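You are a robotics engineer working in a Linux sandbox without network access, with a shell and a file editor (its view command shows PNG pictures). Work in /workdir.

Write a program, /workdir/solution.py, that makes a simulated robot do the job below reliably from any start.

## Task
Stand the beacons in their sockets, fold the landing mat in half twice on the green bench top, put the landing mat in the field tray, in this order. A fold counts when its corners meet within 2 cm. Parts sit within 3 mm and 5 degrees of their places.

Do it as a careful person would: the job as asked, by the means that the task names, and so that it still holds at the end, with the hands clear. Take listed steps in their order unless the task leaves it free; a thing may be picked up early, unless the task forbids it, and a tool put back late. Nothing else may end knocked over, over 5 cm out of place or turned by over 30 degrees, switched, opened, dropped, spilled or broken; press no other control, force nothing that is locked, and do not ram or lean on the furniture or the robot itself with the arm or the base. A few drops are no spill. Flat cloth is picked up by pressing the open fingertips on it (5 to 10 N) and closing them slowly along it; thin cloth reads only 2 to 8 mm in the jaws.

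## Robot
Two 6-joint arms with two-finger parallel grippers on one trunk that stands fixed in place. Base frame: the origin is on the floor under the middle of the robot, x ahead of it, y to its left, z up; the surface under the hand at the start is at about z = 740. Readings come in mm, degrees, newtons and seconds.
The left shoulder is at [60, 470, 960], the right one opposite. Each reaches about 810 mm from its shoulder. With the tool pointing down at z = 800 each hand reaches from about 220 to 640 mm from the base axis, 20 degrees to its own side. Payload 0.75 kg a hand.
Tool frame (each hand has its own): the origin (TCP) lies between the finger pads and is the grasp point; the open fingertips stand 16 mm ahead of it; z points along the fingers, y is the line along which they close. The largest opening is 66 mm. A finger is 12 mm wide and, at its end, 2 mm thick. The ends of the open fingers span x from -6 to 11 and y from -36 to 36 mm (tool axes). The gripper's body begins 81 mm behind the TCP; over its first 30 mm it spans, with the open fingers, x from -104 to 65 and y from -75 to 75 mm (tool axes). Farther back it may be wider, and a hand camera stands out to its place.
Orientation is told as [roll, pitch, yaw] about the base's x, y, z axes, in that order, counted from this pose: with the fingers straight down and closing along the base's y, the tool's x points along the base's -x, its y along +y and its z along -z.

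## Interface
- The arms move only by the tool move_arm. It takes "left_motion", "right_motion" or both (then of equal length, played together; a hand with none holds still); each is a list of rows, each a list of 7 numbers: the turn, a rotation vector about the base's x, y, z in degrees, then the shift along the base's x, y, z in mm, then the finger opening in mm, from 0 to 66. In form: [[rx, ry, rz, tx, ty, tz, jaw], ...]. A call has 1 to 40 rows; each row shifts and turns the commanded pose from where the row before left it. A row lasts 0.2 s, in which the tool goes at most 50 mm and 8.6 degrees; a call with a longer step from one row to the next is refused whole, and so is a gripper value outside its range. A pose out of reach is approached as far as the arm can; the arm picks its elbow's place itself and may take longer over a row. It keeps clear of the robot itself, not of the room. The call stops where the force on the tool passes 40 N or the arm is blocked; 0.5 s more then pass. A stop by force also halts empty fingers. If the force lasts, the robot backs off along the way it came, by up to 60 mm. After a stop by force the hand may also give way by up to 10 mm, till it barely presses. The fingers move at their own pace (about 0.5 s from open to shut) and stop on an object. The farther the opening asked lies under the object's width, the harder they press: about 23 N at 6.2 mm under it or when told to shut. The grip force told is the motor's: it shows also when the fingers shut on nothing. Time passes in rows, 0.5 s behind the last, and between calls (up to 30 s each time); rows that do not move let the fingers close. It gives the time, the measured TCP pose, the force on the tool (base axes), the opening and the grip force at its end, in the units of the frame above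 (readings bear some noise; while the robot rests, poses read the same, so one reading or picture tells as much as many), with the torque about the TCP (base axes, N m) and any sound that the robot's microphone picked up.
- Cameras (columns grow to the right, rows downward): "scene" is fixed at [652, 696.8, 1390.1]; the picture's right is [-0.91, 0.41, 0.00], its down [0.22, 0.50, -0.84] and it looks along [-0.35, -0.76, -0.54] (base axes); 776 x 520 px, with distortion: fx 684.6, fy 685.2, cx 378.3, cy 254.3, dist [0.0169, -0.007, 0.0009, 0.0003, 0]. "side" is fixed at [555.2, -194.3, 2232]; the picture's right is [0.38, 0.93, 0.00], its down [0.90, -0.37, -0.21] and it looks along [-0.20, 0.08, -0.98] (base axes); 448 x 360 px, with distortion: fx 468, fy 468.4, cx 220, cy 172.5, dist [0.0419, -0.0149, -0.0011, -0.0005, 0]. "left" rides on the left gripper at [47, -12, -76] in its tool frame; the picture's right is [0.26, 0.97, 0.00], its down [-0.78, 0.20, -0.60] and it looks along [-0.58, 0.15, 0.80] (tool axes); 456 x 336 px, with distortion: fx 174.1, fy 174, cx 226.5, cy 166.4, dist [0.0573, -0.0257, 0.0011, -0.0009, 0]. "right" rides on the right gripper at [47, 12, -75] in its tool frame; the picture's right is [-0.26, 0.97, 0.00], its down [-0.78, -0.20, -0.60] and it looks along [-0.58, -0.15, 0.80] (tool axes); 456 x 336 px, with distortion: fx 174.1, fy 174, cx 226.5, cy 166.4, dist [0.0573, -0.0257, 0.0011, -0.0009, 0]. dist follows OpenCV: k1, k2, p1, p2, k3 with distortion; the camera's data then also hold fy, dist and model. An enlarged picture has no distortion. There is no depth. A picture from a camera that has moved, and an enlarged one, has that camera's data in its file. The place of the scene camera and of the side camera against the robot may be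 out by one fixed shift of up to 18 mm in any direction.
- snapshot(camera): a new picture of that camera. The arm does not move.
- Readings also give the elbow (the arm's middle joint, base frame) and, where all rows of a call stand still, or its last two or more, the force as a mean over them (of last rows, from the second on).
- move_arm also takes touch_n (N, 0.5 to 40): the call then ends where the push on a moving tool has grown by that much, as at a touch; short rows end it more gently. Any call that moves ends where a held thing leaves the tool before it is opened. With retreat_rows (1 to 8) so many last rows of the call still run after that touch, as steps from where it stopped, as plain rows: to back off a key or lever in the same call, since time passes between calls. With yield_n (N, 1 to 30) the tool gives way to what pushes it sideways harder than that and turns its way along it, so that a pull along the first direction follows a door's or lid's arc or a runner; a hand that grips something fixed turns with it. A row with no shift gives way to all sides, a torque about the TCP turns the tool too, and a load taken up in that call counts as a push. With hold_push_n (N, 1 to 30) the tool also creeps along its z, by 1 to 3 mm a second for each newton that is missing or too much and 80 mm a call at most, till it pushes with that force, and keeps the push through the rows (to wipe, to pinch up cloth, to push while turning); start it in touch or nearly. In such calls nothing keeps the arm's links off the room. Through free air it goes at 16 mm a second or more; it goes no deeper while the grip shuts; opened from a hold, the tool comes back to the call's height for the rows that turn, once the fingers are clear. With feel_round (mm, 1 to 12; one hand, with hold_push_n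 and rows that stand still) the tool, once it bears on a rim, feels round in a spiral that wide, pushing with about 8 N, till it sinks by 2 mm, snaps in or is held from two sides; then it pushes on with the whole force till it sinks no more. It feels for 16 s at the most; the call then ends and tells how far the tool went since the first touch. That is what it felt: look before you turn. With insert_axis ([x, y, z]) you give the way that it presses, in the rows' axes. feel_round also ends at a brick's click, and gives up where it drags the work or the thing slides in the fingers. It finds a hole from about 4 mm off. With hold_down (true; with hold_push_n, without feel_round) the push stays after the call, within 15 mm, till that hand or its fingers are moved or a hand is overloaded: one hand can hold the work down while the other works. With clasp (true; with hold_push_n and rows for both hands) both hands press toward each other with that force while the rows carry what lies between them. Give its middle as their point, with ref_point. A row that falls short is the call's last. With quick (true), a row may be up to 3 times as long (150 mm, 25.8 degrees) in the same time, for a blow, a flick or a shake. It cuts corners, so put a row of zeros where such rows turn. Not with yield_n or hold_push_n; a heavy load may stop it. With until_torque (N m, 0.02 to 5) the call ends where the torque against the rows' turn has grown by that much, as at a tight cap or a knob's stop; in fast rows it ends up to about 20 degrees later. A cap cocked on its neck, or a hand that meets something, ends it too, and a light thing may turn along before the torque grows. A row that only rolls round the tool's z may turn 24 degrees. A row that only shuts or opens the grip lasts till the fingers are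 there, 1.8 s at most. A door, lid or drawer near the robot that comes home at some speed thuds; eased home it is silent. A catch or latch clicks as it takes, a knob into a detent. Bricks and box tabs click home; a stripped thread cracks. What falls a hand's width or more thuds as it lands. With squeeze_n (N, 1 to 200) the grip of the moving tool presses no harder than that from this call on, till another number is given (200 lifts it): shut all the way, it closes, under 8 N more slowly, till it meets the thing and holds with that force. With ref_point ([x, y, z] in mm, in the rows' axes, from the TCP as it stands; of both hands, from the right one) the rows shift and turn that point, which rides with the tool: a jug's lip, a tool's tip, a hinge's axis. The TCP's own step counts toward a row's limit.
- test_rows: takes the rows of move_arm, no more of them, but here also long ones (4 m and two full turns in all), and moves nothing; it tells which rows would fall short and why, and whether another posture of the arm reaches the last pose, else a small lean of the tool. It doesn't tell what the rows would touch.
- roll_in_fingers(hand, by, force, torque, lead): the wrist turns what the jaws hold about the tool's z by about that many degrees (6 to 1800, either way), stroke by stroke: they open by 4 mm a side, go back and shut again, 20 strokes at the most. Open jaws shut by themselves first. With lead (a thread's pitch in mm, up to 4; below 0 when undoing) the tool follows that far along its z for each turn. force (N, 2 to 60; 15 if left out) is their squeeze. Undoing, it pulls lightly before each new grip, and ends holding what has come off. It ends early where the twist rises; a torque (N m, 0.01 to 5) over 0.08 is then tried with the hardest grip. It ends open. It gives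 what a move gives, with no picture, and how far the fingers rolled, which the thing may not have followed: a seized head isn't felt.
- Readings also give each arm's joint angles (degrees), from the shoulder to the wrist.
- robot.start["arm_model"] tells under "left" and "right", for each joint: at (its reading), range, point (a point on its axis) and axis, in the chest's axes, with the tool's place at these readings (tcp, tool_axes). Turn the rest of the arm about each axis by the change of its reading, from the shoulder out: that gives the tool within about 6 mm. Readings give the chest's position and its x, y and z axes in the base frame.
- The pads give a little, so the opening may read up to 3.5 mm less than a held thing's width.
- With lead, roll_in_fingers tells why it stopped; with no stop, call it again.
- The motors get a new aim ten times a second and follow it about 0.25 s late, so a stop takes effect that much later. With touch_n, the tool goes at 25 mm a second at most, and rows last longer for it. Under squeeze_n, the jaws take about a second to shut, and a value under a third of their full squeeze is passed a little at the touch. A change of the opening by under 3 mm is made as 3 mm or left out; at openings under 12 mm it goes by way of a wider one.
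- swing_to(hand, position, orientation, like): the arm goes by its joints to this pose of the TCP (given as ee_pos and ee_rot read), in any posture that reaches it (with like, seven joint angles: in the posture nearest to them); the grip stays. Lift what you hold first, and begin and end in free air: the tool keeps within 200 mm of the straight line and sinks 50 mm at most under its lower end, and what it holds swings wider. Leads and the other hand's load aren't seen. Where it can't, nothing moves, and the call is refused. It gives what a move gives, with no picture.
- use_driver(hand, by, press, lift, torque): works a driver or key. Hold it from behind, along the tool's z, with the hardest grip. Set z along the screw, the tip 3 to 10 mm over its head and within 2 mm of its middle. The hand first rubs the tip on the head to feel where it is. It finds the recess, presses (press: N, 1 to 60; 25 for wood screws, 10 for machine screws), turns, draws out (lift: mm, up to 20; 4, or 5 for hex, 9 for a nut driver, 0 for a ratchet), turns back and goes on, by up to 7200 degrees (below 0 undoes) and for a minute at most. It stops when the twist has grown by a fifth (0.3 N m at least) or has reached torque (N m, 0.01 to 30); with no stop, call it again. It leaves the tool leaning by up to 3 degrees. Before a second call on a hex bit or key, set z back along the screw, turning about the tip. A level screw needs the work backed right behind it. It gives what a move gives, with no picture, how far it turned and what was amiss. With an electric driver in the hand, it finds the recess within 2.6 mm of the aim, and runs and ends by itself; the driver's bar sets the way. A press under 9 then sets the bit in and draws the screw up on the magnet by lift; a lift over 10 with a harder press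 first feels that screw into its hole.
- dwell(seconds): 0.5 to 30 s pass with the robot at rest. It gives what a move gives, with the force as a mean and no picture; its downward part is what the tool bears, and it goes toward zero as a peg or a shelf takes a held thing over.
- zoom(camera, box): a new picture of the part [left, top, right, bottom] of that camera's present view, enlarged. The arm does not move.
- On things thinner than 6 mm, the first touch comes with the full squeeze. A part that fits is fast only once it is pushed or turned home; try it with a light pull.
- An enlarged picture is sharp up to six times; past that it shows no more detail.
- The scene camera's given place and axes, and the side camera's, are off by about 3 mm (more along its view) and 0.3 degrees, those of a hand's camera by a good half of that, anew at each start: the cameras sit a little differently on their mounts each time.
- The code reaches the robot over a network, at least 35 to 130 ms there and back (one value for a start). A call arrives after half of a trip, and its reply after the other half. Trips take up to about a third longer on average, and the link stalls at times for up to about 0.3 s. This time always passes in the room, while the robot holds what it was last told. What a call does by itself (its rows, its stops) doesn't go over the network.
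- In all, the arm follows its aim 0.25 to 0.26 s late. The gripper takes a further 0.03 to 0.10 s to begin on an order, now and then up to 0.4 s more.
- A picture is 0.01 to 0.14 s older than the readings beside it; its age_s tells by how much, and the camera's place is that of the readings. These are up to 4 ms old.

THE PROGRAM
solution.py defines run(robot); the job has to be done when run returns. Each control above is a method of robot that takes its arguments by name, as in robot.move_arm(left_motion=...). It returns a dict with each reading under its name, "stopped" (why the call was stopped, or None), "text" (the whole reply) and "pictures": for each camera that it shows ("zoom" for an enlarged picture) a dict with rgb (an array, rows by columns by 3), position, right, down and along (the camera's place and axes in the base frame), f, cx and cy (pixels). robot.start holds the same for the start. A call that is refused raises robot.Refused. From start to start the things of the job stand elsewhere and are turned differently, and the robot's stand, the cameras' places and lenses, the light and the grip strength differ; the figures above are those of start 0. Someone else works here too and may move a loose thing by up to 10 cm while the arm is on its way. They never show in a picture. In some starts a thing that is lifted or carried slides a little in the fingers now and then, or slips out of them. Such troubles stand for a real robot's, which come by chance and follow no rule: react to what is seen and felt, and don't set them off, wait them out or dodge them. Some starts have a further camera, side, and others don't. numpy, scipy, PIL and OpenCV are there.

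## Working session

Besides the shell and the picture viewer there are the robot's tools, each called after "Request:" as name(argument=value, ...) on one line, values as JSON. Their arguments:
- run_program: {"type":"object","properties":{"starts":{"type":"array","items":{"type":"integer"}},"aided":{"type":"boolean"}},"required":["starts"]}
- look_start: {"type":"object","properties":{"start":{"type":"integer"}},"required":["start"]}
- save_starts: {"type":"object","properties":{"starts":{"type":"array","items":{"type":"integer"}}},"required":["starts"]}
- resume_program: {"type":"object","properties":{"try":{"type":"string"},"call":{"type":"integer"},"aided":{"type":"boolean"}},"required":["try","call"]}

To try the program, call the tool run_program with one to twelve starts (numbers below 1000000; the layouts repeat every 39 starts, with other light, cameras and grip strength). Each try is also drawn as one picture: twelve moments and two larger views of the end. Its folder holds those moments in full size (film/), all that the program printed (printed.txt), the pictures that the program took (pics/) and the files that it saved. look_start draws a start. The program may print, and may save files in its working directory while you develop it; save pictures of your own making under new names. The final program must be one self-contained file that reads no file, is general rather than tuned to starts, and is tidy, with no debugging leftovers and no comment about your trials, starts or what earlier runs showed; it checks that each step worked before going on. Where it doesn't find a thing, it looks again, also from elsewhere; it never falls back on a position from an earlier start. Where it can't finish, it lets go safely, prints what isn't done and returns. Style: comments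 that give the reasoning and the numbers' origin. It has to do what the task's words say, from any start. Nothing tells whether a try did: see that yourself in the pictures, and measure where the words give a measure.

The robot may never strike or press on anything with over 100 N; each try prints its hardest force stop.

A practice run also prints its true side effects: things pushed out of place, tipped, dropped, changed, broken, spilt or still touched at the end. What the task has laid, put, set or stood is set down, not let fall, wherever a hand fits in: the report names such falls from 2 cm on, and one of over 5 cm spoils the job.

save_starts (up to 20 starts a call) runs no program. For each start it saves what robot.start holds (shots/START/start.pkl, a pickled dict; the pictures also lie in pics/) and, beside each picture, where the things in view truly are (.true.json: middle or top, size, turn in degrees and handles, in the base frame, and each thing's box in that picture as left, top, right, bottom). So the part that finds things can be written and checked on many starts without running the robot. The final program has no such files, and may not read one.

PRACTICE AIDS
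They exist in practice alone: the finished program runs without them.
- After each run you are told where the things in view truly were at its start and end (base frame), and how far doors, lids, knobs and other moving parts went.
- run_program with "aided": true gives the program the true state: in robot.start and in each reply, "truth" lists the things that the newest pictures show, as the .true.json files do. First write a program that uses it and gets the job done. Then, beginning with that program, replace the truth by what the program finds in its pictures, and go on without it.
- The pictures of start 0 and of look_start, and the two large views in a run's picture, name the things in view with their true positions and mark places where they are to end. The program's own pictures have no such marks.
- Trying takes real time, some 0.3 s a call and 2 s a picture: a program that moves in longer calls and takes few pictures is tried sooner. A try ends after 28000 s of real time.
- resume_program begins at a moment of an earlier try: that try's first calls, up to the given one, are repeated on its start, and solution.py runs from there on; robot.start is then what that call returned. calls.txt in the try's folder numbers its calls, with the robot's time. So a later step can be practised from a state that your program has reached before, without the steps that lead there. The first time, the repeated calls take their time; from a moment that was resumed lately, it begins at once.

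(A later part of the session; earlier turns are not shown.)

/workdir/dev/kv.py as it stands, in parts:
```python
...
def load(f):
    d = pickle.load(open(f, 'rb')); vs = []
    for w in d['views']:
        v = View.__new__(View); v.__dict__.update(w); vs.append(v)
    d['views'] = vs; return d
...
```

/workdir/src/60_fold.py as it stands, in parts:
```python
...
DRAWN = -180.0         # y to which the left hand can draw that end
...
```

```bash
cd /workdir && ls dev/old_5* dev/old_60_04*; for r in 035 037 041 042 043 044 045; do echo -n "$r: "; cat runs/${r}_start*/log.txt | grep -c 'TEXT.*rows.*left the tool'; done; grep -n 'closing_rows' -A7 dev/old_50_042.py | head -60; cat dev/e30.py; for f in runs/042_start*/log.txt; do echo $f; grep -hE '^(VAR|FOLD1|F2=|  DOWN|  SHUT)|TEXT.*left the tool' $f | head -6 | sed 's/left joints.*stopped/stopped/' | cut -c1-140; done
```

```text
dev/old_50_041.py
dev/old_50_042.py
dev/old_50_043.py
dev/old_50_044.py
dev/old_55_iron.py
dev/old_60_040.py
dev/old_60_041.py
dev/old_60_042.py
dev/old_60_043.py
dev/old_60_044.py
035: 6
037: 3
041: 3
042: 1
043: 11
044: 11
045: 29
48:    def closing_rows(self):
49-        """The first 24 mm go slowly, until the cloth has buckled. Anchored, the hand moves along as
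50-        the fingers close, so that the inner one stands still and keeps the layers from sliding."""
51-        jaws = np.r_[self.jaws - np.arange(0, 24, 4), np.linspace(self.jaws - 24, 0, 4), 0, 0]
52-        return [(np.zeros(3), at_height(self.anchored * (jaw - following) / 2 * self.inward, 0), jaw)
53-                for jaw, following in zip(jaws, jaws[1:])]
54-
55-    def within_reach(self, side):
--
101:        rig.play({side: hold.closing_rows() for side, hold in holds.items()},
102-                 hold_push_n=PUSH if level else 3.0, insert_axis=DOWN)
103-        if DEV.get('down'): brief(rig, 'SHUT %.1f' % rig.opening(list(holds)[0]), list(holds)[0])  #DEV
104-        self.room.forget_mat()
105-        return holds
106-
107-    def take(self, holds, level=True):
108-        """Pinch and ease off the bench. Returns the holds, with the insets as they came out."""
STARTS = [1, 17, 3, 6, 7, 20, 11, 14, 16, 19, 24, 33]
def run(robot):
    try: job(robot)
    except Trouble as t: say('GAVE UP', t); print('GAVE UP', t)
def job(robot):
    n = STARTS.index(which(robot)); DEV['quiet'] = True
    DEV['brush'] = n % 2 == 0; DEV['anchor'] = n // 2 % 2 == 0; DEV['inset2'] = 24.0; DEV['flop'] = 7
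    DEV['sjaws'] = (56.0, 44.0)[n // 6]; DEV['sanchor'] = n % 3 != 0
    say('VAR', *('%s=%s' % (k, DEV[k]) for k in ('brush', 'anchor', 'sjaws', 'sanchor')))
    rig = Rig(robot); room = Room(rig); room.survey(); set_frame(room, room.look_at_mat())
    Beacons(rig, room).run(); say('BEACONS done', rig.readings['clock'])
    f = Folding(rig, room)
    f.fold_once()
    strip = f.look((200, -190), (580, 330)); t = own(); dev_state(rig, 'F1', (270, -140), (510, 270))
    say('FOLD1 err', rnd(t[0] - t[3]), rnd(t[1] - t[2]), 'open', opened())
    lengthwise = f.fold_again(strip)
    packet = f.look((200, -260), (580, 200)); c = packet.middle; dev_state(rig, 'F2', c - 120, c + 120); report('F2='); say('  rel B', rnd(own() - [*DEV['B'], 0]))
    f.stow(packet, lengthwise); c = room.tray.middle
    rig.park(); dev_state(rig, 'IN', c - 140, c + 140); report('IN=')
runs/042_start1/log.txt
VAR brush=True anchor=True sjaws=56.0 sanchor=False
FOLD1 err [6, 1, 3] [0, 1, 0] open 0.42
  DOWN [[26, 304, 10], [-18, -22, 2], [-23, -21, 0], [19, 302, 7]] tips [329, -77, 0] spread 329
  SHUT 13.5 [[20, 272, 10], [-16, -15, 11], [-18, -8, 6], [12, 269, 9]] tips [333, -51, 0] spread 289
F2= [[-4, 6, 7], [13, 11, 4], [4, -2, 6], [-13, -14, 9]] at [302, 6] spread 36 flat 36 open 0.2
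  DOWN [[-79, 118, 7], [-61, 122, 4], [-69, 113, 3], [-87, 97, 8]] tips [376, -105, 5] spread 36
runs/042_start11/log.txt
VAR brush=True anchor=False sjaws=44.0 sanchor=False
FOLD1 err [3, 2, 2] [1, 9, 1] open 0.43
  DOWN [[-4, 325, 2], [-15, -16, 1], [-22, -25, 0], [-8, 323, 0]] tips [316, -96, 0] spread 351
  SHUT 2.1 [[-18, 289, 2], [-16, 2, 9], [-20, 3, 1], [-26, 286, 1]] tips [322, -96, 1] spread 288
F2= [[-3, 0, 1], [10, 10, 11], [1, -3, 6], [-8, -7, 0]] at [293, 33] spread 27 flat 25 open 0.19
  DOWN [[-82, 114, 1], [-67, 124, 11], [-76, 110, 7], [-85, 106, 0]] tips [371, -80, -2] spread 28
runs/042_start14/log.txt
VAR brush=False anchor=False sjaws=44.0 sanchor=True
FOLD1 err [-10, 2, -3] [7, 13, 1] open 0.42
  DOWN [[-9, 310, 0], [-17, -19, 1], [-25, -31, 0], [1, 307, 1]] tips [326, -89, 0] spread 341
  SHUT 1.9 [[-21, 281, 0], [-9, -4, 4], [-23, 1, 1], [-19, 270, 1]] tips [330, -90, 1] spread 285
F2= [[-8, 10, 0], [11, 1, 5], [-4, -5, 3], [2, -5, 0]] at [298, 38] spread 22 flat 21 open 0.2
  DOWN [[-79, 124, 0], [-60, 116, 5], [-75, 108, 3], [-68, 109, 0]] tips [369, -75, 2] spread 21
runs/042_start16/log.txt
VAR brush=True anchor=True sjaws=44.0 sanchor=True
FOLD1 err [-10, -5, 8] [3, -1, 0] open 0.42
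  DOWN [[-30, 321, 9], [-20, -28, 0], [-23, -26, 0], [-21, 325, 0]] tips [337, -91, 0] spread 353
  SHUT 2.1 [[-45, 279, 6], [-13, -4, 1], [-19, -4, 1], [-30, 286, 0]] tips [340, -63, 0] spread 290
F2= [[-14, 4, 3], [5, -3, 14], [-4, -11, 12], [13, 10, 0]] at [280, 0] spread 30 flat 28 open 0.19
  DOWN [[-100, 114, 2], [-80, 106, 14], [-90, 99, 14], [-74, 119, 0]] tips [367, -107, 1] spread 29
runs/042_start17/log.txt
VAR brush=False anchor=True sjaws=56.0 sanchor=True
FOLD1 err [3, -7, 4] [3, -7, 0] open 0.42
  DOWN [[6, 313, 1], [-32, -27, 1], [-30, -21, 0], [0, 320, 0]] tips [344, -92, 0] spread 348
  SHUT 1.8 [[4, 279, 1], [-20, -14, 0], [-26, -1, 0], [-2, 286, 0]] tips [347, -62, 0] spread 301
F2= [[-48, 7, 1], [-25, 17, 2], [108, -68, 29], [-36, 43, 0]] at [375, -4] spread 184 flat 182 open 0.18
  DOWN [[-100, 68, 1], [-74, 72, 5], [63, -3, 24], [-83, 104, 0]] tips [423, -64, -1] spread 183
runs/042_start19/log.txt
VAR brush=False anchor=True sjaws=44.0 sanchor=False
FOLD1 err [8, 2, -3] [-1, -3, 0] open 0.43
  DOWN [[-3, 325, 7], [-21, -29, 0], [-21, -26, 0], [-11, 322, 11]] tips [339, -89, 0] spread 355
  SHUT 1.8 [[-6, 291, 9], [-18, 4, 0], [-18, 5, 0], [-13, 288, 14]] tips [341, -59, -1] spread 287
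F2= [[-12, 29, 0], [-22, 14, 12], [23, -88, 16], [12, 44, 4]] at [318, -14] spread 133 flat 133 open 0.2
  DOWN [[-85, 113, 0], [-95, 97, 13], [-50, -3, 8], [-61, 129, 4]] tips [391, -98, 1] spread 133
runs/042_start20/log.txt
VAR brush=False anchor=True sjaws=56.0 sanchor=True
FOLD1 err [-10, 12, 8] [-12, 2, 3] open 0.41
  DOWN [[67, 310, 8], [-34, -18, 4], [-22, -21, 0], [76, 298, 0]] tips [334, -40, 0] spread 344
  SHUT 1.9 [[52, 278, 8], [-25, -8, 5], [-13, -7, 1], [64, 265, 0]] tips [343, -13, 0] spread 297
F2= [[-10, 19, 1], [-9, 10, 19], [3, -64, 19], [16, 36, 0]] at [347, 3] spread 102 flat 100 open 0.18
  DOWN [[-59, 117, 2], [-57, 109, 19], [-46, 31, 10], [-35, 133, 0]] tips [397, -94, -2] spread 103
runs/042_start24/log.txt
VAR brush=True anchor=False sjaws=44.0 sanchor=True
FOLD1 err [1, 0, 2] [4, -1, 1] open 0.43
  DOWN [[0, 319, 8], [-22, -23, 1], [-22, -23, 0], [-2, 316, 7]] tips [326, -94, 0] spread 343
  SHUT 2.1 [[-15, 283, 5], [-11, 1, 2], [-17, -1, 6], [-17, 279, 3]] tips [332, -93, 1] spread 284
F2= [[-18, 24, 0], [0, 26, 13], [21, -70, 14], [-2, 21, 0]] at [316, 11] spread 103 flat 102 open 0.19
  DOWN [[-90, 112, 0], [-73, 114, 14], [-50, 17, 7], [-75, 109, 0]] tips [389, -74, -1] spread 103
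runs/042_start3/log.txt
VAR brush=True anchor=False sjaws=56.0 sanchor=True
FOLD1 err [3, -10, 1] [11, 1, -2] open 0.45
  DOWN [[21, 307, 1], [-17, -28, 1], [-27, -30, 0], [17, 317, 0]] tips [309, -107, 0] spread 349
  SHUT 2.0 [[4, 271, 1], [-15, -2, 3], [-7, -21, 0], [-3, 278, 0]] tips [313, -106, 1] spread 299
F2= [[4, 6, 1], [3, -2, 7], [1, -9, 17], [-9, 4, 0]] at [297, 13] spread 24 flat 16 open 0.19
  DOWN [[-69, 113, 1], [-72, 106, 6], [-73, 101, 17], [-84, 112, 2]] tips [373, -93, 2] spread 22
runs/042_start33/log.txt
VAR brush=False anchor=False sjaws=44.0 sanchor=True
FOLD1 err [7, 5, 0] [1, -4, 4] open 0.41
  DOWN [[-6, 317, 0], [-21, -26, 2], [-25, -21, 0], [-13, 312, 0]] tips [331, -89, 0] spread 344
  SHUT 2.2 [[-16, 284, 1], [-19, 1, 3], [-21, 2, 0], [-21, 284, 0]] tips [336, -89, 0] spread 283
F2= [[-4, 1, 0], [13, 4, 6], [3, 3, 9], [-11, -9, 0]] at [313, 35] spread 28 flat 27 open 0.19
  DOWN [[-74, 109, 0], [-56, 112, 6], [-66, 110, 8], [-80, 99, 0]] tips [382, -72, 2] spread 28
runs/042_start6/log.txt
VAR brush=False anchor=False sjaws=56.0 sanchor=False
FOLD1 err [-20, 12, 3] [3, 6, 6] open 0.39
  DOWN [[14, 281, 1], [-37, -19, 10], [-36, -28, 0], [34, 269, 0]] tips [346, -81, 0] spread 313
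  SHUT 2.2 [[9, 259, 0], [-24, -4, 22], [-21, -16, 0], [26, 239, 0]] tips [347, -80, 0] spread 277
F2= [[-10, 8, 1], [9, 20, 6], [-1, -5, 22], [3, -23, 0]] at [354, 15] spread 44 flat 43 open 0.17
  DOWN [[-61, 114, 0], [-39, 128, 5], [-53, 101, 21], [-47, 81, 0]] tips [405, -87, -1] spread 48
runs/042_start7/log.txt
VAR brush=True anchor=True sjaws=56.0 sanchor=True
FOLD1 err [25, 8, 0] [-20, 9, 0] open 0.41
  TEXT 3 rows: stopped in row 3 (left hand): the held thing left the tool; the commanded pose is now the measured one
  DOWN [[-19, 295, 1], [-15, -41, 0], [0, -50, 0], [-46, 285, 1]] tips [349, -66, 0] spread 345
  SHUT 1.9 [[-15, 267, 2], [-12, -17, 0], [-3, -17, 0], [-42, 255, 2]] tips [348, -41, 1] spread 284
F2= [[3, 12, 0], [1, 0, 9], [13, -3, 16], [-16, -9, 3]] at [340, 8] spread 32 flat 30 open 0.19
```

```bash
cd /workdir && head -12 runs/045_start199/log.txt | cut -c1-420; python3 - <<'E'
import pickle,glob
for f in sorted(glob.glob('/workdir/shots/*/start.pkl'), key=lambda f:int(f.split('/')[-2])):
    d=pickle.load(open(f,'rb')); print(f.split('/')[-2], d['left_ee_pos'], d['left_joint angles'], d['right_ee_pos'], d['right_joint angles'])
print([ (j['range']) for j in d['arm_model']['left']['joints']] if 'joints' in d['arm_model']['left'] else d['arm_model']['left'])
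E
grep -l 'left hand out of reach.*joint 3, 5' runs/0[34]*_start*/log.txt
```

```text
 1 t=4 l [355.7,28.6,1025.8] [2.6,2.2,-0.0] F[1,-2,1] o65.9 g0 | r [235.4,-623.7,1051.1] [0.6,0.1,0.1] F[-1,-1,0] o65.9 g0  stopped in row 15 (left hand): the arm was blocked; the commanded pose is now the measured one 
  TEXT 15 rows: left hand out of reach, approached as far as the arm can: row 2 (row 2: joint 3, 5 at its end (1 is at the shoulder); short by 43.0 mm and 0.0 degrees) / left joints allow a turn about the tool's z of: [230.0, -110.0] / stops so far: 1
 2 t=6 l [356.1,28.8,1025.8] [2.6,2.1,0.0] F[-2,2,-1] o65.9 g0   
  TEXT 13 rows: left hand out of reach, approached as far as the arm can: row 1 (row 1: joint 3, 5 at its end (1 is at the shoulder); short by 46.0 mm and 0.0 degrees) / left joints allow a turn about the tool's z of: [230.0, -120.0] / stops so far: 1
 3 t=6 l [355.7,29.7,1027.9] [2.5,2.0,-0.0] F[4,-7,3] o65.9 g0   
  TEXT 15 rows: left hand out of reach, approached as far as the arm can: row 2 (row 2: joint 3, 5 at its end (1 is at the shoulder); short by 44.0 mm and 0.0 degrees) / left joints allow a turn about the tool's z of: [230.0, -120.0] / stops so far: 1
 4 t=7 l [355.8,29.8,1028.0] [2.5,2.0,-0.1] F[2,-4,2] o65.9 g0   
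  TEXT 13 rows: left hand out of reach, approached as far as the arm can: row 1 (row 1: joint 3, 5 at its end (1 is at the shoulder); short by 44.0 mm and 0.0 degrees) / left joints allow a turn about the tool's z of: [230.0, -120.0] / stops so far: 1
 5 t=8 l [355.7,30.9,1029.6] [2.5,2.0,-0.1] F[5,-9,5] o65.9 g0   
  TRUE mat [[242, 228, 740], [289, -107, 751], [562, 111, 741], [599, 272, 740]] top 775.0 open 0.82
  fit d1 scene [-0.2,0.1,-0.1] [0,-4,-7] sd[0.2,0.2,0.3,6,6,5] 243/272
  tray score 0.33
0 [354.0, 20.0, 1012.7] [56.9, 43.7, 0.0, 31.6, 0.0, 105.6, 56.8] [392.5, -325.9, 1052.5] [23.5, 0.9, 0.0, 90.3, -0.1, 89.3, 23.3]
1 [349.1, 58.7, 996.0] [54.9, 31.0, 0.0, 57.1, 0.0, 92.6, 54.8] [341.6, -241.7, 1062.2] [39.0, 1.0, 0.0, 88.5, -0.1, 91.2, 39.0]
2 [353.5, 25.5, 1028.3] [56.6, 43.9, 0.0, 27.9, 0.0, 109.0, 56.5] [326.4, -312.6, 1070.7] [30.6, -9.2, 0.0, 98.3, 0.0, 91.4, 30.4]
3 [289.8, 17.9, 1046.0] [63.1, 34.3, 0.0, 42.0, 0.0, 104.4, 63.0] [354.1, -375.8, 972.7] [17.8, -6.5, 0.0, 114.4, -0.1, 72.6, 17.7]
4 [288.9, -8.7, 948.6] [64.4, 38.6, 0.0, 53.2, 0.2, 89.1, 64.2] [324.6, -326.8, 1077.2] [28.5, -10.7, 0.0, 98.6, 0.0, 92.6, 28.4]
5 [288.5, -14.4, 948.5] [64.7, 40.1, 0.0, 50.5, 0.1, 90.3, 64.5] [407.4, -432.3, 999.4] [6.3, -0.3, 0.0, 102.1, -0.1, 78.9, 6.2]
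6 [353.5, 21.6, 1000.5] [56.8, 41.7, 0.0, 37.5, 0.0, 101.6, 56.7] [376.8, -306.3, 980.9] [27.3, 1.8, 0.0, 103.1, -0.1, 75.7, 27.2]
7 [353.1, 26.5, 1022.8] [56.5, 42.4, 0.0, 32.0, 0.0, 106.6, 56.4] [339.8, -352.1, 1016.5] [22.8, -9.4, 0.0, 109.0, 0.1, 81.0, 22.6]
8 [351.3, 41.2, 981.3] [55.8, 35.3, 0.0, 52.7, 0.0, 92.9, 55.6] [441.7, -381.5, 1045.0] [13.0, 6.7, 0.0, 84.5, 0.0, 89.5, 13.0]
9 [349.7, 51.5, 970.0] [55.3, 32.6, 0.0, 59.5, 0.1, 88.7, 55.1] [350.8, -271.2, 1013.5] [34.3, -0.3, 0.0, 99.4, 0.0, 81.5, 34.2]
10 [353.1, 24.3, 978.5] [56.7, 39.8, 0.0, 45.3, 0.0, 95.9, 56.5] [322.6, -331.5, 1050.2] [27.9, -11.5, 0.0, 104.5, -0.1, 87.5, 27.7]
11 [288.2, 33.2, 1052.5] [62.4, 30.2, 0.0, 47.7, 0.1, 102.9, 62.3] [364.1, -319.8, 1058.1] [26.3, -3.6, 0.0, 94.6, 0.0, 89.4, 26.3]
12 [289.4, 22.6, 1043.8] [62.9, 32.6, 0.0, 45.2, -0.1, 102.8, 62.8] [357.8, -305.4, 982.7] [28.9, -1.2, 0.0, 106.4, 0.1, 75.5, 28.8]
13 [354.6, 11.4, 1007.1] [57.2, 47.1, 0.0, 26.1, 0.2, 107.5, 57.1] [424.9, -328.7, 1011.0] [21.1, 7.1, 0.0, 90.6, 0.1, 83.0, 21.0]
14 [353.4, 2.0, 968.9] [57.9, 46.5, 0.0, 34.8, 0.2, 99.5, 57.7] [316.0, -374.4, 1065.2] [20.4, -16.0, 0.0, 106.0, 0.1, 90.3, 20.3]
15 [289.9, 7.4, 1047.8] [63.5, 38.3, 0.0, 34.4, 0.1, 108.1, 63.5] [455.0, -328.0, 1023.3] [19.7, 12.3, 0.0, 80.9, 0.1, 87.4, 19.5]
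16 [289.6, 8.7, 948.9] [63.5, 34.5, 0.0, 60.3, 0.1, 86.1, 63.4] [336.0, -325.6, 1080.1] [27.6, -8.6, 0.0, 95.9, 0.0, 93.3, 27.4]
17 [353.1, 24.1, 973.2] [56.7, 39.6, 0.0, 46.7, 0.0, 94.5, 56.6] [375.6, -267.8, 1076.2] [32.7, 3.6, 0.0, 82.6, 0.0, 94.6, 32.6]
18 [353.4, 26.8, 997.9] [56.5, 40.0, 0.0, 41.2, 0.0, 99.8, 56.4] [411.3, -383.3, 1057.1] [13.9, 0.8, 0.0, 89.6, -0.1, 90.2, 13.8]
19 [352.5, 30.6, 1009.7] [56.3, 39.3, 0.0, 40.2, 0.1, 101.5, 56.2] [398.6, -392.8, 1006.3] [12.9, -1.0, 0.0, 101.6, -0.1, 80.0, 12.8]
20 [289.1, -9.8, 947.8] [64.5, 39.1, 0.0, 52.4, 0.0, 89.5, 64.2] [293.4, -332.7, 1004.7] [30.4, -15.3, 0.0, 116.9, 0.1, 78.8, 30.3]
21 [288.2, 32.6, 1067.0] [62.4, 31.5, 0.0, 42.5, 0.0, 106.7, 62.3] [356.3, -274.0, 985.7] [33.5, 1.3, 0.0, 102.8, 0.0, 76.5, 33.4]
22 [349.2, 59.6, 996.1] [54.8, 30.9, 0.0, 57.3, 0.0, 92.5, 54.8] [352.9, -302.3, 994.6] [29.8, -2.4, 0.0, 105.5, -0.1, 77.5, 29.7]
23 [353.7, 16.8, 1027.7] [57.1, 50.3, 0.0, 15.7, 0.0, 114.9, 57.0] [379.1, -314.1, 1007.1] [26.1, 0.4, 0.0, 99.7, -0.1, 80.5, 25.9]
24 [353.5, 12.3, 987.4] [57.3, 43.9, 0.0, 36.1, 0.1, 100.8, 57.2] [399.6, -359.3, 975.3] [18.0, 2.2, 0.0, 103.7, 0.0, 74.8, 18.0]
25 [288.0, 38.5, 1078.0] [62.2, 30.8, 0.0, 41.6, 0.0, 108.4, 62.0] [317.7, -312.7, 992.5] [31.3, -8.8, 0.0, 112.9, 0.1, 76.4, 31.3]
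26 [346.6, 74.6, 1041.3] [54.1, 28.1, 0.0, 53.3, 0.0, 99.2, 54.0] [412.8, -345.1, 993.7] [19.6, 4.4, 0.0, 97.3, -0.1, 78.8, 19.4]
27 [289.4, 20.6, 1054.8] [63.0, 34.5, 0.0, 39.9, 0.0, 106.6, 62.8] [417.9, -333.1, 986.9] [20.8, 6.3, 0.0, 96.2, 0.2, 78.0, 20.6]
28 [353.7, 13.2, 991.9] [57.3, 44.2, 0.0, 34.6, 0.0, 102.1, 57.1] [405.4, -382.8, 1029.1] [14.1, 0.1, 0.0, 95.8, 0.0, 84.8, 14.0]
29 [350.4, 49.7, 1004.6] [55.3, 33.4, 0.0, 51.6, 0.0, 95.9, 55.2] [464.5, -382.4, 1005.0] [12.3, 11.5, 0.0, 85.6, -0.1, 83.5, 12.2]
30 [385.7, 624.5, 932.4] [-25.3, 6.5, 0.0, 107.0, -0.1, 68.7, -25.3] [406.9, -345.3, 1075.0] [19.7, 2.1, 0.0, 84.6, 0.0, 93.7, 19.6]
31 [289.1, 8.5, 948.5] [63.6, 34.6, 0.0, 60.2, 0.1, 86.1, 63.4] [335.6, -249.1, 1065.3] [38.6, -0.9, 0.0, 90.1, 0.1, 91.4, 38.5]
32 [352.5, 35.2, 1010.9] [56.1, 37.9, 0.0, 42.4, -0.1, 100.6, 55.9] [381.8, -338.8, 973.2] [22.1, 0.4, 0.0, 106.3, 0.1, 73.8, 21.9]
33 [349.9, 57.1, 1023.0] [54.9, 32.2, 0.0, 50.0, 0.0, 98.6, 54.9] [368.3, -257.7, 987.6] [34.6, 4.7, 0.0, 98.1, 0.0, 77.8, 34.5]
34 [287.9, 37.5, 1065.9] [62.2, 29.9, 0.0, 45.5, 0.0, 105.3, 62.1] [342.5, -286.7, 976.2] [33.0, -1.6, 0.0, 108.2, 0.0, 74.0, 32.8]
35 [290.2, 5.7, 1065.5] [63.6, 44.1, 0.0, 19.9, 0.1, 116.9, 63.5] [413.7, -334.2, 1001.9] [21.0, 5.1, 0.0, 94.9, 0.1, 80.7, 20.9]
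36 [348.6, 58.8, 987.6] [54.9, 31.0, 0.0, 58.8, 0.1, 91.1, 54.7] [423.0, -408.6, 1016.0] [9.6, 2.6, 0.0, 95.3, 0.0, 82.7, 9.4]
37 [348.6, 61.3, 1006.3] [54.8, 30.6, 0.0, 55.9, 0.0, 94.4, 54.7] [380.4, -278.4, 997.2] [30.9, 4.2, 0.0, 97.0, -0.1, 79.5, 30.8]
38 [409.5, 559.4, 942.8] [-14.4, 5.7, 0.0, 105.8, 0.0, 70.6, -14.4] [360.8, -422.2, 1021.2] [9.1, -9.4, 0.0, 108.0, -0.1, 82.0, 8.9]
39 [352.1, 40.0, 1030.8] [55.8, 37.7, 0.0, 38.9, 0.0, 104.2, 55.7] [344.2, -238.2, 1069.9] [39.3, 1.8, 0.0, 85.9, -0.1, 92.8, 39.2]
40 [286.3, 47.8, 1078.1] [61.8, 27.8, 0.0, 46.7, 0.0, 106.2, 61.7] [418.5, -358.2, 1009.9] [17.4, 4.1, 0.0, 94.6, -0.1, 81.9, 17.3]
41 [290.6, -4.4, 1047.0] [64.1, 44.7, 0.0, 22.6, 0.0, 113.4, 64.0] [386.7, -366.4, 1051.1] [17.6, -2.8, 0.0, 95.0, 0.0, 88.3, 17.5]
42 [290.1, -4.6, 1046.8] [64.1, 44.4, 0.0, 23.2, 0.0, 113.1, 64.0] [382.1, -376.1, 978.0] [16.3, -1.9, 0.0, 108.1, -0.1, 74.4, 16.2]
78 [289.7, 15.1, 1055.1] [63.2, 36.3, 0.0, 36.6, 0.0, 107.9, 63.1] [369.5, -290.0, 1058.5] [30.3, 0.1, 0.0, 90.2, -0.1, 90.3, 30.1]
79 [354.0, 6.8, 990.3] [57.6, 46.6, 0.0, 30.6, 0.0, 103.6, 57.5] [365.6, -302.1, 973.1] [28.9, 0.7, 0.0, 106.1, -0.1, 73.8, 28.8]
80 [351.5, 40.7, 982.5] [55.8, 35.4, 0.0, 52.2, 0.0, 93.3, 55.7] [333.3, -299.0, 985.1] [32.0, -4.7, 0.0, 110.0, 0.1, 75.2, 31.8]
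117 [290.2, 6.3, 1051.7] [63.6, 39.6, 0.0, 31.2, 0.0, 110.0, 63.5] [400.2, -331.4, 1012.7] [22.2, 2.5, 0.0, 96.1, 0.0, 82.0, 22.0]
118 [353.1, 25.9, 978.2] [56.6, 39.1, 0.0, 46.5, 0.0, 95.1, 56.5] [422.0, -315.1, 1052.7] [23.2, 7.0, 0.0, 82.6, -0.1, 91.0, 23.2]
1000 [290.7, 0.3, 1056.5] [63.9, 44.7, 0.0, 20.6, 0.0, 115.5, 63.7] [453.6, -376.6, 1029.1] [13.3, 9.4, 0.0, 83.9, 0.1, 87.4, 13.2]
1001 [290.3, 15.0, 1068.8] [63.1, 38.6, 0.0, 29.7, 0.0, 112.4, 63.1] [376.7, -318.7, 1049.7] [25.5, -1.2, 0.0, 93.5, 0.0, 88.3, 25.4]
4242 [284.1, 56.3, 1056.3] [61.5, 24.1, 0.0, 57.0, 0.1, 99.7, 61.4] [359.9, -306.2, 981.5] [28.7, -1.0, 0.0, 106.4, 0.0, 75.1, 28.6]
5003 [351.2, 42.5, 989.4] [55.7, 35.0, 0.0, 51.6, 0.1, 94.3, 55.6] [342.0, -291.5, 1005.6] [32.4, -3.5, 0.0, 104.6, 0.0, 79.4, 32.3]
31337 [289.3, -5.2, 948.1] [64.3, 37.9, 0.0, 54.5, 0.0, 88.5, 64.0] [343.6, -416.1, 1011.5] [10.7, -12.1, 0.0, 112.5, 0.0, 80.1, 10.6]
77777 [287.1, 41.3, 1075.1] [62.1, 29.5, 0.0, 44.3, 0.1, 106.9, 62.0] [372.2, -306.2, 1044.5] [27.7, -0.9, 0.0, 94.2, 0.0, 87.3, 27.6]
123456 [290.2, 0.7, 1038.1] [63.9, 39.9, 0.0, 33.5, 0.1, 107.4, 63.8] [356.6, -328.6, 974.9] [25.5, -3.0, 0.0, 110.0, 0.0, 73.5, 25.3]
271828 [288.4, 31.5, 1038.4] [62.5, 30.0, 0.0, 50.8, 0.0, 100.2, 62.4] [371.4, -284.2, 1011.9] [30.8, 1.7, 0.0, 97.2, -0.1, 81.7, 30.7]
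500000 [290.3, 4.5, 1041.7] [63.7, 39.1, 0.0, 34.2, 0.0, 107.7, 63.6] [434.7, -408.9, 1066.1] [9.2, 4.3, 0.0, 83.6, 0.0, 92.8, 9.1]
654321 [354.3, 11.9, 1010.2] [57.2, 47.6, 0.0, 24.6, 0.1, 108.7, 57.1] [374.2, -379.8, 975.0] [16.0, -3.3, 0.0, 110.4, 0.0, 73.5, 15.9]
999999 [348.2, 64.2, 985.3] [54.6, 29.8, 0.0, 61.4, 0.0, 89.7, 54.5] [416.5, -300.2, 994.1] [25.5, 8.3, 0.0, 92.2, -0.1, 80.2, 25.4]
{'at': [54.61, 29.77, 0.0, 61.36, 0.03, 89.67, 54.54], 'range': [[-175.0, 175.0], [-104.0, 70.0], [0.0, 0.0], [2.0, 178.0], [-175.0, 175.0], [-105.0, 126.0], [-175.0, 175.0]], 'point': [[60.0, 470.0, -48.0], [60.0, 470.0, 0.0], [60.0, 470.0, 0.0], [176.2, 306.4, 230.8], [292.0, 143.4, 226.9], [349.9, 61.9, 225.0], [349.0, 63.1, 120.2]], 'axis': [[0.0, 0.0, -1.0], [0.8152, 0.5791, 0.0], [0.0, 0.0, 0.0], [0.8152, 0.5791, 0.0], [-0.579, 0.8151, 0.0196], [0.8152, 0.5791, -0.0006], [0.0085, -0.011, 0.9999]], 'slides': [False, False, False, False, False, False, False], 'tcp': [348.3, 64.1, 25.2], 'tool_axes': [[-1.0, 0.0004, 0.0077], [0.0005, 0.9999, 0.011], [-0.0077, 0.011, -0.9999]]}
runs/045_start199/log.txt
```

```bash
cd /workdir && cat > dev/tab2.py <<'E'
import sys,re,glob,ast,numpy as np
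np.set_printoptions(linewidth=200)
for r in sys.argv[1].split(','):
  T={}
  for d in sorted(glob.glob(f'runs/{r}_start*')):
    L=open(d+'/log.txt').read().splitlines(); seen=set()
    for l in L:
        m=re.match(r'(BRUSH|HALF|BEFORE|F1|LIFT|DRAWN|F2) (\[\[.*?\]\]) tips (\[\[.*?\]\])',l)
        if m and m[1] not in seen: seen.add(m[1]); T.setdefault(m[1],[]).append(np.array(ast.literal_eval(m[2])+ast.literal_eval(m[3]),float))
  print('run',r)
  for k,v in T.items():
    v=np.array(v); print(' %-6s'%k,len(v),'med',np.median(v,0).astype(int).tolist()); print('          mad',np.round(1.48*np.median(abs(v-np.median(v,0)),0)).astype(int).tolist())
E
python3 dev/tab2.py 042,043,044,045; grep -n '^MIDLINE\|^SHORT_BY\|^INNER\|^OPEN_EDGE' dev/old_60_04[234].py
```

```text
run 042
 BRUSH  6 med [[516, 244, 271], [516, -109, 262], [397, -106, 0], [392, 221, 0], [516, 234, 269], [515, -94, 264]]
          mad [[4, 4, 9], [4, 2, 1], [22, 4, 0], [18, 11, 1], [1, 1, 1], [1, 1, 1]]
 HALF   12 med [[562, 243, 122], [561, -113, 124], [310, -111, 3], [312, 222, 7], [560, 233, 119], [561, -95, 121]]
          mad [[4, 1, 7], [2, 4, 5], [6, 10, 5], [8, 11, 7], [1, 2, 2], [1, 2, 9]]
 BEFORE 12 med [[329, 218, 12], [311, -110, 10], [304, -111, 0], [325, 223, 1], [330, 208, 8], [313, -96, 8]]
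          mad [[24, 7, 5], [9, 10, 4], [10, 10, 0], [21, 9, 2], [23, 6, 0], [7, 10, 2]]
 F1     12 med [[329, 227, 3], [305, -112, 1], [305, -111, 0], [326, 224, 0], [241, 617, 304], [241, -616, 311]]
          mad [[24, 5, 4], [12, 7, 1], [8, 10, 0], [21, 10, 0], [1, 1, 1], [0, 1, 1]]
 DRAWN  12 med [[308, 28, 1], [318, -191, 152], [313, -202, 141], [308, 35, 1], [333, -186, 150], [440, -171, 153]]
          mad [[27, 16, 1], [18, 10, 11], [17, 18, 24], [26, 18, 1], [16, 4, 18], [18, 10, 2]]
 F2     12 med [[303, 21, 1], [315, 15, 8], [326, 4, 15], [308, 25, 0], [236, 622, 306], [236, -620, 312]]
          mad [[20, 16, 1], [26, 25, 5], [39, 39, 7], [29, 16, 0], [1, 1, 1], [1, 2, 2]]
run 043
 BRUSH  11 med [[517, 243, 278], [517, -111, 267], [409, -106, 0], [405, 219, 0], [516, 233, 269], [515, -93, 264]]
          mad [[3, 3, 1], [3, 3, 6], [15, 3, 0], [25, 15, 0], [0, 3, 1], [1, 1, 1]]
 HALF   11 med [[561, 240, 127], [560, -115, 127], [317, -114, 2], [327, 221, 14], [559, 231, 119], [558, -98, 125]]
          mad [[1, 3, 1], [3, 1, 6], [13, 9, 3], [13, 7, 4], [0, 1, 1], [1, 1, 1]]
 BEFORE 11 med [[343, 204, 15], [318, -107, 12], [311, -117, 0], [339, 219, 5], [341, 198, 8], [318, -93, 8]]
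          mad [[10, 12, 3], [7, 4, 6], [9, 7, 0], [12, 6, 4], [7, 7, 1], [10, 4, 1]]
 F1     11 med [[342, 211, 9], [317, -112, 1], [309, -117, 0], [340, 220, 1], [241, 617, 305], [239, -616, 311]]
          mad [[10, 10, 3], [10, 4, 0], [10, 7, 0], [10, 4, 1], [0, 1, 1], [1, 1, 1]]
 LIFT   11 med [[340, 177, 8], [330, -93, 31], [322, -95, 22], [331, 175, 4], [340, -89, 20], [455, -89, 18]]
          mad [[21, 7, 3], [22, 7, 7], [7, 10, 19], [27, 7, 4], [7, 1, 6], [7, 6, 1]]
 DRAWN  11 med [[325, 25, 5], [327, -185, 161], [330, -191, 142], [329, 26, 1], [341, -185, 145], [458, -172, 153]]
          mad [[13, 12, 4], [13, 10, 21], [18, 9, 41], [12, 18, 1], [10, 3, 12], [10, 9, 1]]
 F2     11 med [[322, 15, 5], [340, 29, 8], [337, 3, 16], [322, 21, 2], [236, 622, 306], [236, -621, 313]]
          mad [[13, 7, 6], [28, 22, 7], [30, 31, 10], [13, 22, 3], [1, 1, 1], [1, 1, 1]]
run 044
 BRUSH  12 med [[518, 242, 274], [515, -109, 263], [398, -107, 0], [409, 221, 1], [517, 234, 269], [516, -93, 264]]
          mad [[4, 2, 1], [4, 2, 4], [14, 7, 0], [13, 6, 1], [1, 2, 1], [0, 1, 1]]
 HALF   12 med [[561, 240, 124], [559, -112, 124], [314, -116, 5], [320, 212, 5], [559, 232, 119], [558, -98, 125]]
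          mad [[2, 1, 2], [4, 1, 4], [10, 10, 8], [7, 9, 7], [1, 1, 2], [1, 1, 2]]
 BEFORE 12 med [[335, 203, 14], [309, -114, 9], [301, -118, 0], [334, 221, 1], [334, 194, 9], [309, -101, 8]]
          mad [[8, 10, 4], [17, 12, 2], [18, 16, 1], [10, 10, 2], [7, 11, 1], [14, 15, 2]]
 F1     12 med [[334, 211, 10], [305, -117, 1], [300, -119, 0], [335, 221, 0], [242, 617, 305], [240, -615, 310]]
          mad [[9, 7, 5], [16, 16, 1], [16, 16, 0], [9, 11, 0], [0, 1, 1], [1, 1, 1]]
 LIFT   10 med [[329, 177, 9], [314, -92, 24], [313, -104, 16], [332, 186, 3], [329, -89, 17], [442, -89, 18]]
          mad [[10, 7, 6], [19, 12, 8], [19, 16, 7], [13, 10, 5], [24, 8, 1], [18, 13, 1]]
 DRAWN  10 med [[318, 22, 7], [309, -186, 151], [319, -196, 136], [319, 37, 1], [329, -185, 138], [440, -175, 153]]
          mad [[22, 15, 5], [28, 7, 7], [38, 16, 24], [26, 16, 1], [32, 2, 5], [25, 10, 1]]
 F2     10 med [[317, 19, 4], [327, 36, 12], [323, 6, 12], [317, 26, 0], [237, 621, 305], [235, -622, 314]]
          mad [[18, 13, 4], [25, 27, 7], [44, 38, 5], [22, 11, 0], [1, 1, 4], [2, 1, 1]]
run 045
 BRUSH  11 med [[517, 254, 274], [518, -95, 262], [410, -85, 0], [417, 239, 4], [515, 248, 268], [516, -77, 264]]
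          mad [[3, 6, 7], [1, 4, 4], [19, 16, 0], [21, 9, 6], [1, 3, 1], [1, 3, 1]]
 HALF   11 med [[561, 255, 122], [561, -97, 125], [318, -99, 11], [317, 229, 5], [560, 246, 118], [559, -80, 128]]
          mad [[3, 6, 4], [3, 6, 4], [7, 12, 0], [10, 12, 7], [0, 3, 1], [1, 1, 3]]
 BEFORE 11 med [[330, 208, 13], [300, -101, 9], [295, -103, 1], [331, 229, 2], [327, 200, 7], [302, -88, 7]]
          mad [[9, 9, 6], [13, 18, 4], [7, 15, 1], [16, 12, 3], [10, 13, 1], [12, 13, 3]]
 F1     11 med [[329, 214, 6], [298, -103, 0], [296, -104, 0], [333, 227, 0], [240, 617, 303], [239, -617, 312]]
          mad [[15, 13, 4], [19, 18, 0], [10, 13, 0], [15, 12, 0], [1, 4, 1], [3, 1, 3]]
 LIFT   10 med [[322, 177, 4], [317, -97, 16], [310, -95, 4], [330, 191, 0], [327, -85, 17], [438, -74, 19]]
          mad [[13, 7, 5], [18, 18, 6], [19, 27, 7], [10, 23, 0], [18, 12, 1], [19, 11, 1]]
 DRAWN  10 med [[305, 15, 2], [312, -197, 147], [385, -197, 117], [321, 33, 3], [321, -186, 147], [430, -162, 155]]
          mad [[24, 18, 2], [21, 13, 16], [54, 10, 50], [10, 27, 5], [19, 3, 12], [24, 13, 1]]
 F2     10 med [[300, 10, 3], [323, 23, 15], [328, -11, 10], [322, 25, 0], [235, 622, 306], [237, -620, 313]]
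          mad [[21, 17, 4], [33, 31, 7], [46, 67, 11], [10, 25, 1], [1, 2, 4], [2, 2, 3]]
dev/old_60_042.py:5:OPEN_EDGE = 318.0      # x of the strip's open edge: a hand that leans there clears the robot's stand
dev/old_60_042.py:6:MIDLINE = 68.0         # y of the strip's middle: both hands reach its right end
dev/old_60_043.py:5:OPEN_EDGE = 318.0      # x of the strip's open edge: a hand that leans there clears the robot's stand
dev/old_60_043.py:6:MIDLINE = 68.0         # y of the strip's middle: both hands reach its right end
dev/old_60_043.py:8:INNER = 7.0            # the second fold's inner layer has the shorter way round, so it starts this much short at each end
dev/old_60_044.py:5:OPEN_EDGE = 318.0      # x of the strip's open edge: a hand that leans there clears the robot's stand
dev/old_60_044.py:6:MIDLINE = 68.0         # y of the strip's middle: both hands reach its right end
dev/old_60_044.py:10:SHORT_BY = {"left": (15.0, -5.0), "right": (-3.0, 0.0)}
```

```bash
cd /workdir && for s in 045_start213 045_start205 044_start20 043_start3; do echo == $s; grep -v 'fit d\|TRUE' runs/$s/log.txt | awk '/^IN=/{f=1} f&&/LEVEL/{g=1} g{print} /^L[23]=/{if(g)exit}' | sed 's/left joints allow.*-2[0-9]0.0\] \///' | cut -c1-200; done; grep -h '^tray side\|^S[012]=\|^IN=\|^L2=' runs/043_start3/log.txt | cut -c1-60
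```

```text
== 045_start213
  LEVEL right z 6.5 off -0.7 [(2.0, 42), (1.5, 35), (0.5, 58), (-0.2, -87)]
LDOWN [[341, -408, 8], [348, -397, 4], [340, -424, 5], [368, -400, 5]] tips [[236, 623, 308], [356, -403, 4]] far 36 open 0.17
  L down [[6, 14, 8], [10, 1, 4], [-5, 25, 5], [-5, -12, 5]] tips [0, -1]
 360 t=386 r [355.5,-403.0,760.1] [0.2,-0.0,-49.6] F[5,2,14] o64.9 g0 hold_push_n  
 361 t=387 r [352.2,-403.8,760.0] [-0.6,0.4,-49.5] F[4,1,-4] o64.7 g0   
 362 t=391 r [349.8,-404.4,760.3] [-1.1,0.6,-49.5] F[4,0,-3] o13.7 g0   
LSHUT [[346, -407, 6], [350, -398, 4], [339, -424, 5], [367, -400, 5]] tips [[236, 623, 308], [350, -404, 4]] far 36 open 0.17
  L shut [[4, 9, 6], [8, 0, 4], [-4, 26, 5], [-4, -11, 5]]
 364 t=393 r [350.2,-404.2,760.3] [-1.0,0.5,-49.5] F[3,0,0] o25.6 g0   
 365 t=394 r [345.0,-405.9,831.4] [-2.1,1.0,-49.5] F[-1,0,-7] o25.6 g0   
  L up [[6, 14, 8], [10, 1, 4], [-5, 25, 4], [-5, -11, 5]]
 367 t=398 r [243.4,-620.1,1056.2] [2.5,-0.6,-0.3] F[-5,4,-5] o25.6 g0   
L2 [[341, -408, 8], [348, -397, 4], [340, -424, 4], [367, -400, 5]] tips [[236, 623, 308], [244, -619, 300]] far 36 open 0.17
L2= [[-8, -1, 8], [-1, 10, 4], [-9, -17, 4], [18, 7, 5]] at [349, -407] spread 36 flat 36 open 0.17
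== 045_start205
  LEVEL right z 2.7 off -1.3 [(1.9, 55), (1.2, 28), (0.5, 36), (-0.1, -68)]
LDOWN [[389, -391, 4], [358, -410, 17], [364, -404, 5], [379, -400, 4]] tips [[236, 625, 307], [368, -397, 4]] far 15 open 0.16
  L down [[-11, -20, 4], [-1, 15, 17], [-2, 7, 5], [-10, -6, 4]] tips [0, -1]
 301 t=312 r [368.0,-397.6,760.1] [0.2,0.3,-42.1] F[7,3,8] o64.3 g0 hold_push_n  
 302 t=312 r [364.9,-398.8,760.0] [-0.5,0.7,-42.1] F[7,2,-4] o64.7 g0   
 303 t=317 r [362.6,-399.3,760.4] [-0.7,0.9,-42.4] F[4,0,-4] o13.3 g0   
LSHUT [[384, -391, 4], [360, -408, 29], [362, -407, 8], [379, -400, 4]] tips [[236, 625, 307], [362, -399, 4]] far 18 open 0.16
  L shut [[-8, -17, 4], [-1, 12, 29], [-2, 10, 8], [-10, -6, 4]]
 305 t=318 r [362.6,-399.4,760.6] [-0.7,0.9,-42.4] F[-3,0,0] o26.2 g0   
 306 t=320 r [359.0,-400.3,830.5] [-1.5,1.3,-42.5] F[-1,0,-6] o26.2 g0   
  L up [[-5, -15, 4], [-2, 17, 16], [1, 12, 5], [-10, -6, 4]]
 308 t=323 r [242.5,-620.7,1058.9] [1.8,-1.9,0.1] F[-3,2,-6] o26.2 g0   
L2 [[381, -391, 4], [357, -411, 15], [358, -405, 6], [379, -400, 4]] tips [[236, 625, 307], [243, -620, 303]] far 21 open 0.17
L2= [[12, 11, 4], [-12, -9, 15], [-11, -3, 6], [10, 2, 4]] at [368, -402] spread 33 flat 31 open 0.17
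== 044_start20
  LEVEL right z 1.7 off 0.2 [(1.7, -115), (4.9, 36), (4.9, 32), (4.1, 24), (3.6, 21), (2.9, 13), (2.2, -30)]
LDOWN [[346, -432, 4], [353, -415, 4], [318, -446, 18], [345, -448, 6]] tips [[231, 624, 301], [341, -427, 4]] far 29 open 0.18
  L down [[-6, 0, 4], [1, -17, 4], [4, 30, 18], [-17, 12, 6]] tips [0, 0]
 405 t=408 r [341.7,-427.0,760.1] [-2.1,0.4,-44.7] F[6,0,9] o63.6 g0 hold_push_n  
 406 t=409 r [339.1,-427.3,761.0] [-2.6,0.8,-45.0] F[6,0,-5] o64.4 g0   
 407 t=412 r [336.1,-427.6,760.8] [-2.9,1.0,-45.1] F[5,0,0] o12.2 g0   
LSHUT [[344, -433, 6], [351, -431, 5], [336, -431, 16], [343, -449, 7]] tips [[231, 624, 301], [335, -428, 5]] far 21 open 0.18
  L shut [[-5, 2, 6], [-9, -4, 5], [2, 7, 16], [-16, 14, 7]]
 409 t=418 r [336.1,-427.6,761.1] [-2.9,1.0,-45.1] F[2,-1,-1] o20.4 g0   
 410 t=420 r [333.6,-428.3,832.3] [-3.4,1.4,-45.2] F[-2,-2,-5] o20.4 g0   
  L up [[-4, 3, 4], [1, -10, 4], [7, 21, 16], [-16, 14, 5]]
 412 t=422 r [237.0,-626.8,1053.6] [2.6,2.7,0.3] F[-4,5,-6] o20.4 g0   
L3 [[344, -433, 4], [348, -419, 4], [322, -438, 16], [343, -449, 6]] tips [[231, 624, 301], [236, -626, 298]] far 25 open 0.19
L3= [[5, 2, 4], [9, 16, 4], [-17, -3, 16], [4, -14, 6]] at [339, -435] spread 34 flat 32 open 0.19
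== 043_start3
  LEVEL right z 4.8 off -2.1 [(1.7, 33), (1.4, 28), (0.5, 25), (-0.1, 27), (-1.0, -72)]
LDOWN [[373, -419, 4], [369, -421, 11], [354, -431, 7], [358, -433, 5]] tips [[239, 624, 305], [368, -430, 4]] far 4 open 0.17
  L down [[5, -13, 4], [6, -9, 11], [9, 9, 7], [5, 8, 5]] tips [1, -2]
 322 t=327 r [364.6,-432.7,759.9] [0.7,0.2,-47.3] F[4,-2,8] o13.1 g1 hold_push_n  
LSHUT [[366, -421, 4], [368, -431, 28], [359, -429, 15], [365, -430, 4]] tips [[239, 624, 305], [365, -433, 4]] far 12 open 0.16
  L shut [[8, -6, 4], [0, -1, 28], [7, 4, 15], [2, 0, 4]]
 324 t=328 r [362.0,-433.1,759.8] [0.1,0.6,-47.2] F[4,0,-4] o13.0 g0   
 325 t=328 r [362.9,-432.7,764.5] [0.3,0.4,-47.3] F[5,0,-5] o13.0 g0   
 326 t=330 r [361.6,-432.7,765.4] [-0.0,0.7,-47.5] F[5,0,-4] o23.9 g0   
 327 t=331 r [360.6,-432.8,832.2] [-0.1,0.8,-47.6] F[-2,0,-5] o23.9 g0   
  L up [[8, -6, 4], [4, -4, 25], [9, 7, 11], [2, 3, 4]]
 329 t=334 r [244.9,-622.1,1054.1] [1.4,-2.2,-0.0] F[1,0,-6] o23.9 g0   
L2 [[367, -421, 4], [367, -426, 24], [356, -431, 11], [362, -432, 4]] tips [[239, 624, 305], [246, -622, 298]] far 9 open 0.17
L2= [[4, 7, 4], [4, 2, 24], [-7, -4, 11], [-1, -5, 4]] at [363, -428] spread 21 flat 15 open 0.17
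tray side [270.6, -452.2] 0.2
tray side [271.8, -441.1] -1.2
tray side [271.6, -441.3] -1.2
tray side [271.7, -441.9] -1.0
tray side [271.7, -441.9] -1.0
S0= [[1, 6, 0], [10, 8, 9], [0, 2, 11], [-11, -15, 3]] at [3
S1= [[9, 9, 0], [5, 3, 3], [-6, -2, 2], [-9, -11, 3]] at [34
S2= [[10, 8, 5], [5, 5, 8], [-10, -6, 7], [-5, -7, 6]] at [3
tray side [271.7, -441.8] -1.1
IN= [[9, 7, 4], [5, 5, 10], [-9, -5, 8], [-5, -7, 5]] at [36
L2= [[4, 7, 4], [4, 2, 24], [-7, -4, 11], [-1, -5, 4]] at [3
tray side [308.8, -396.1] -3.2
```

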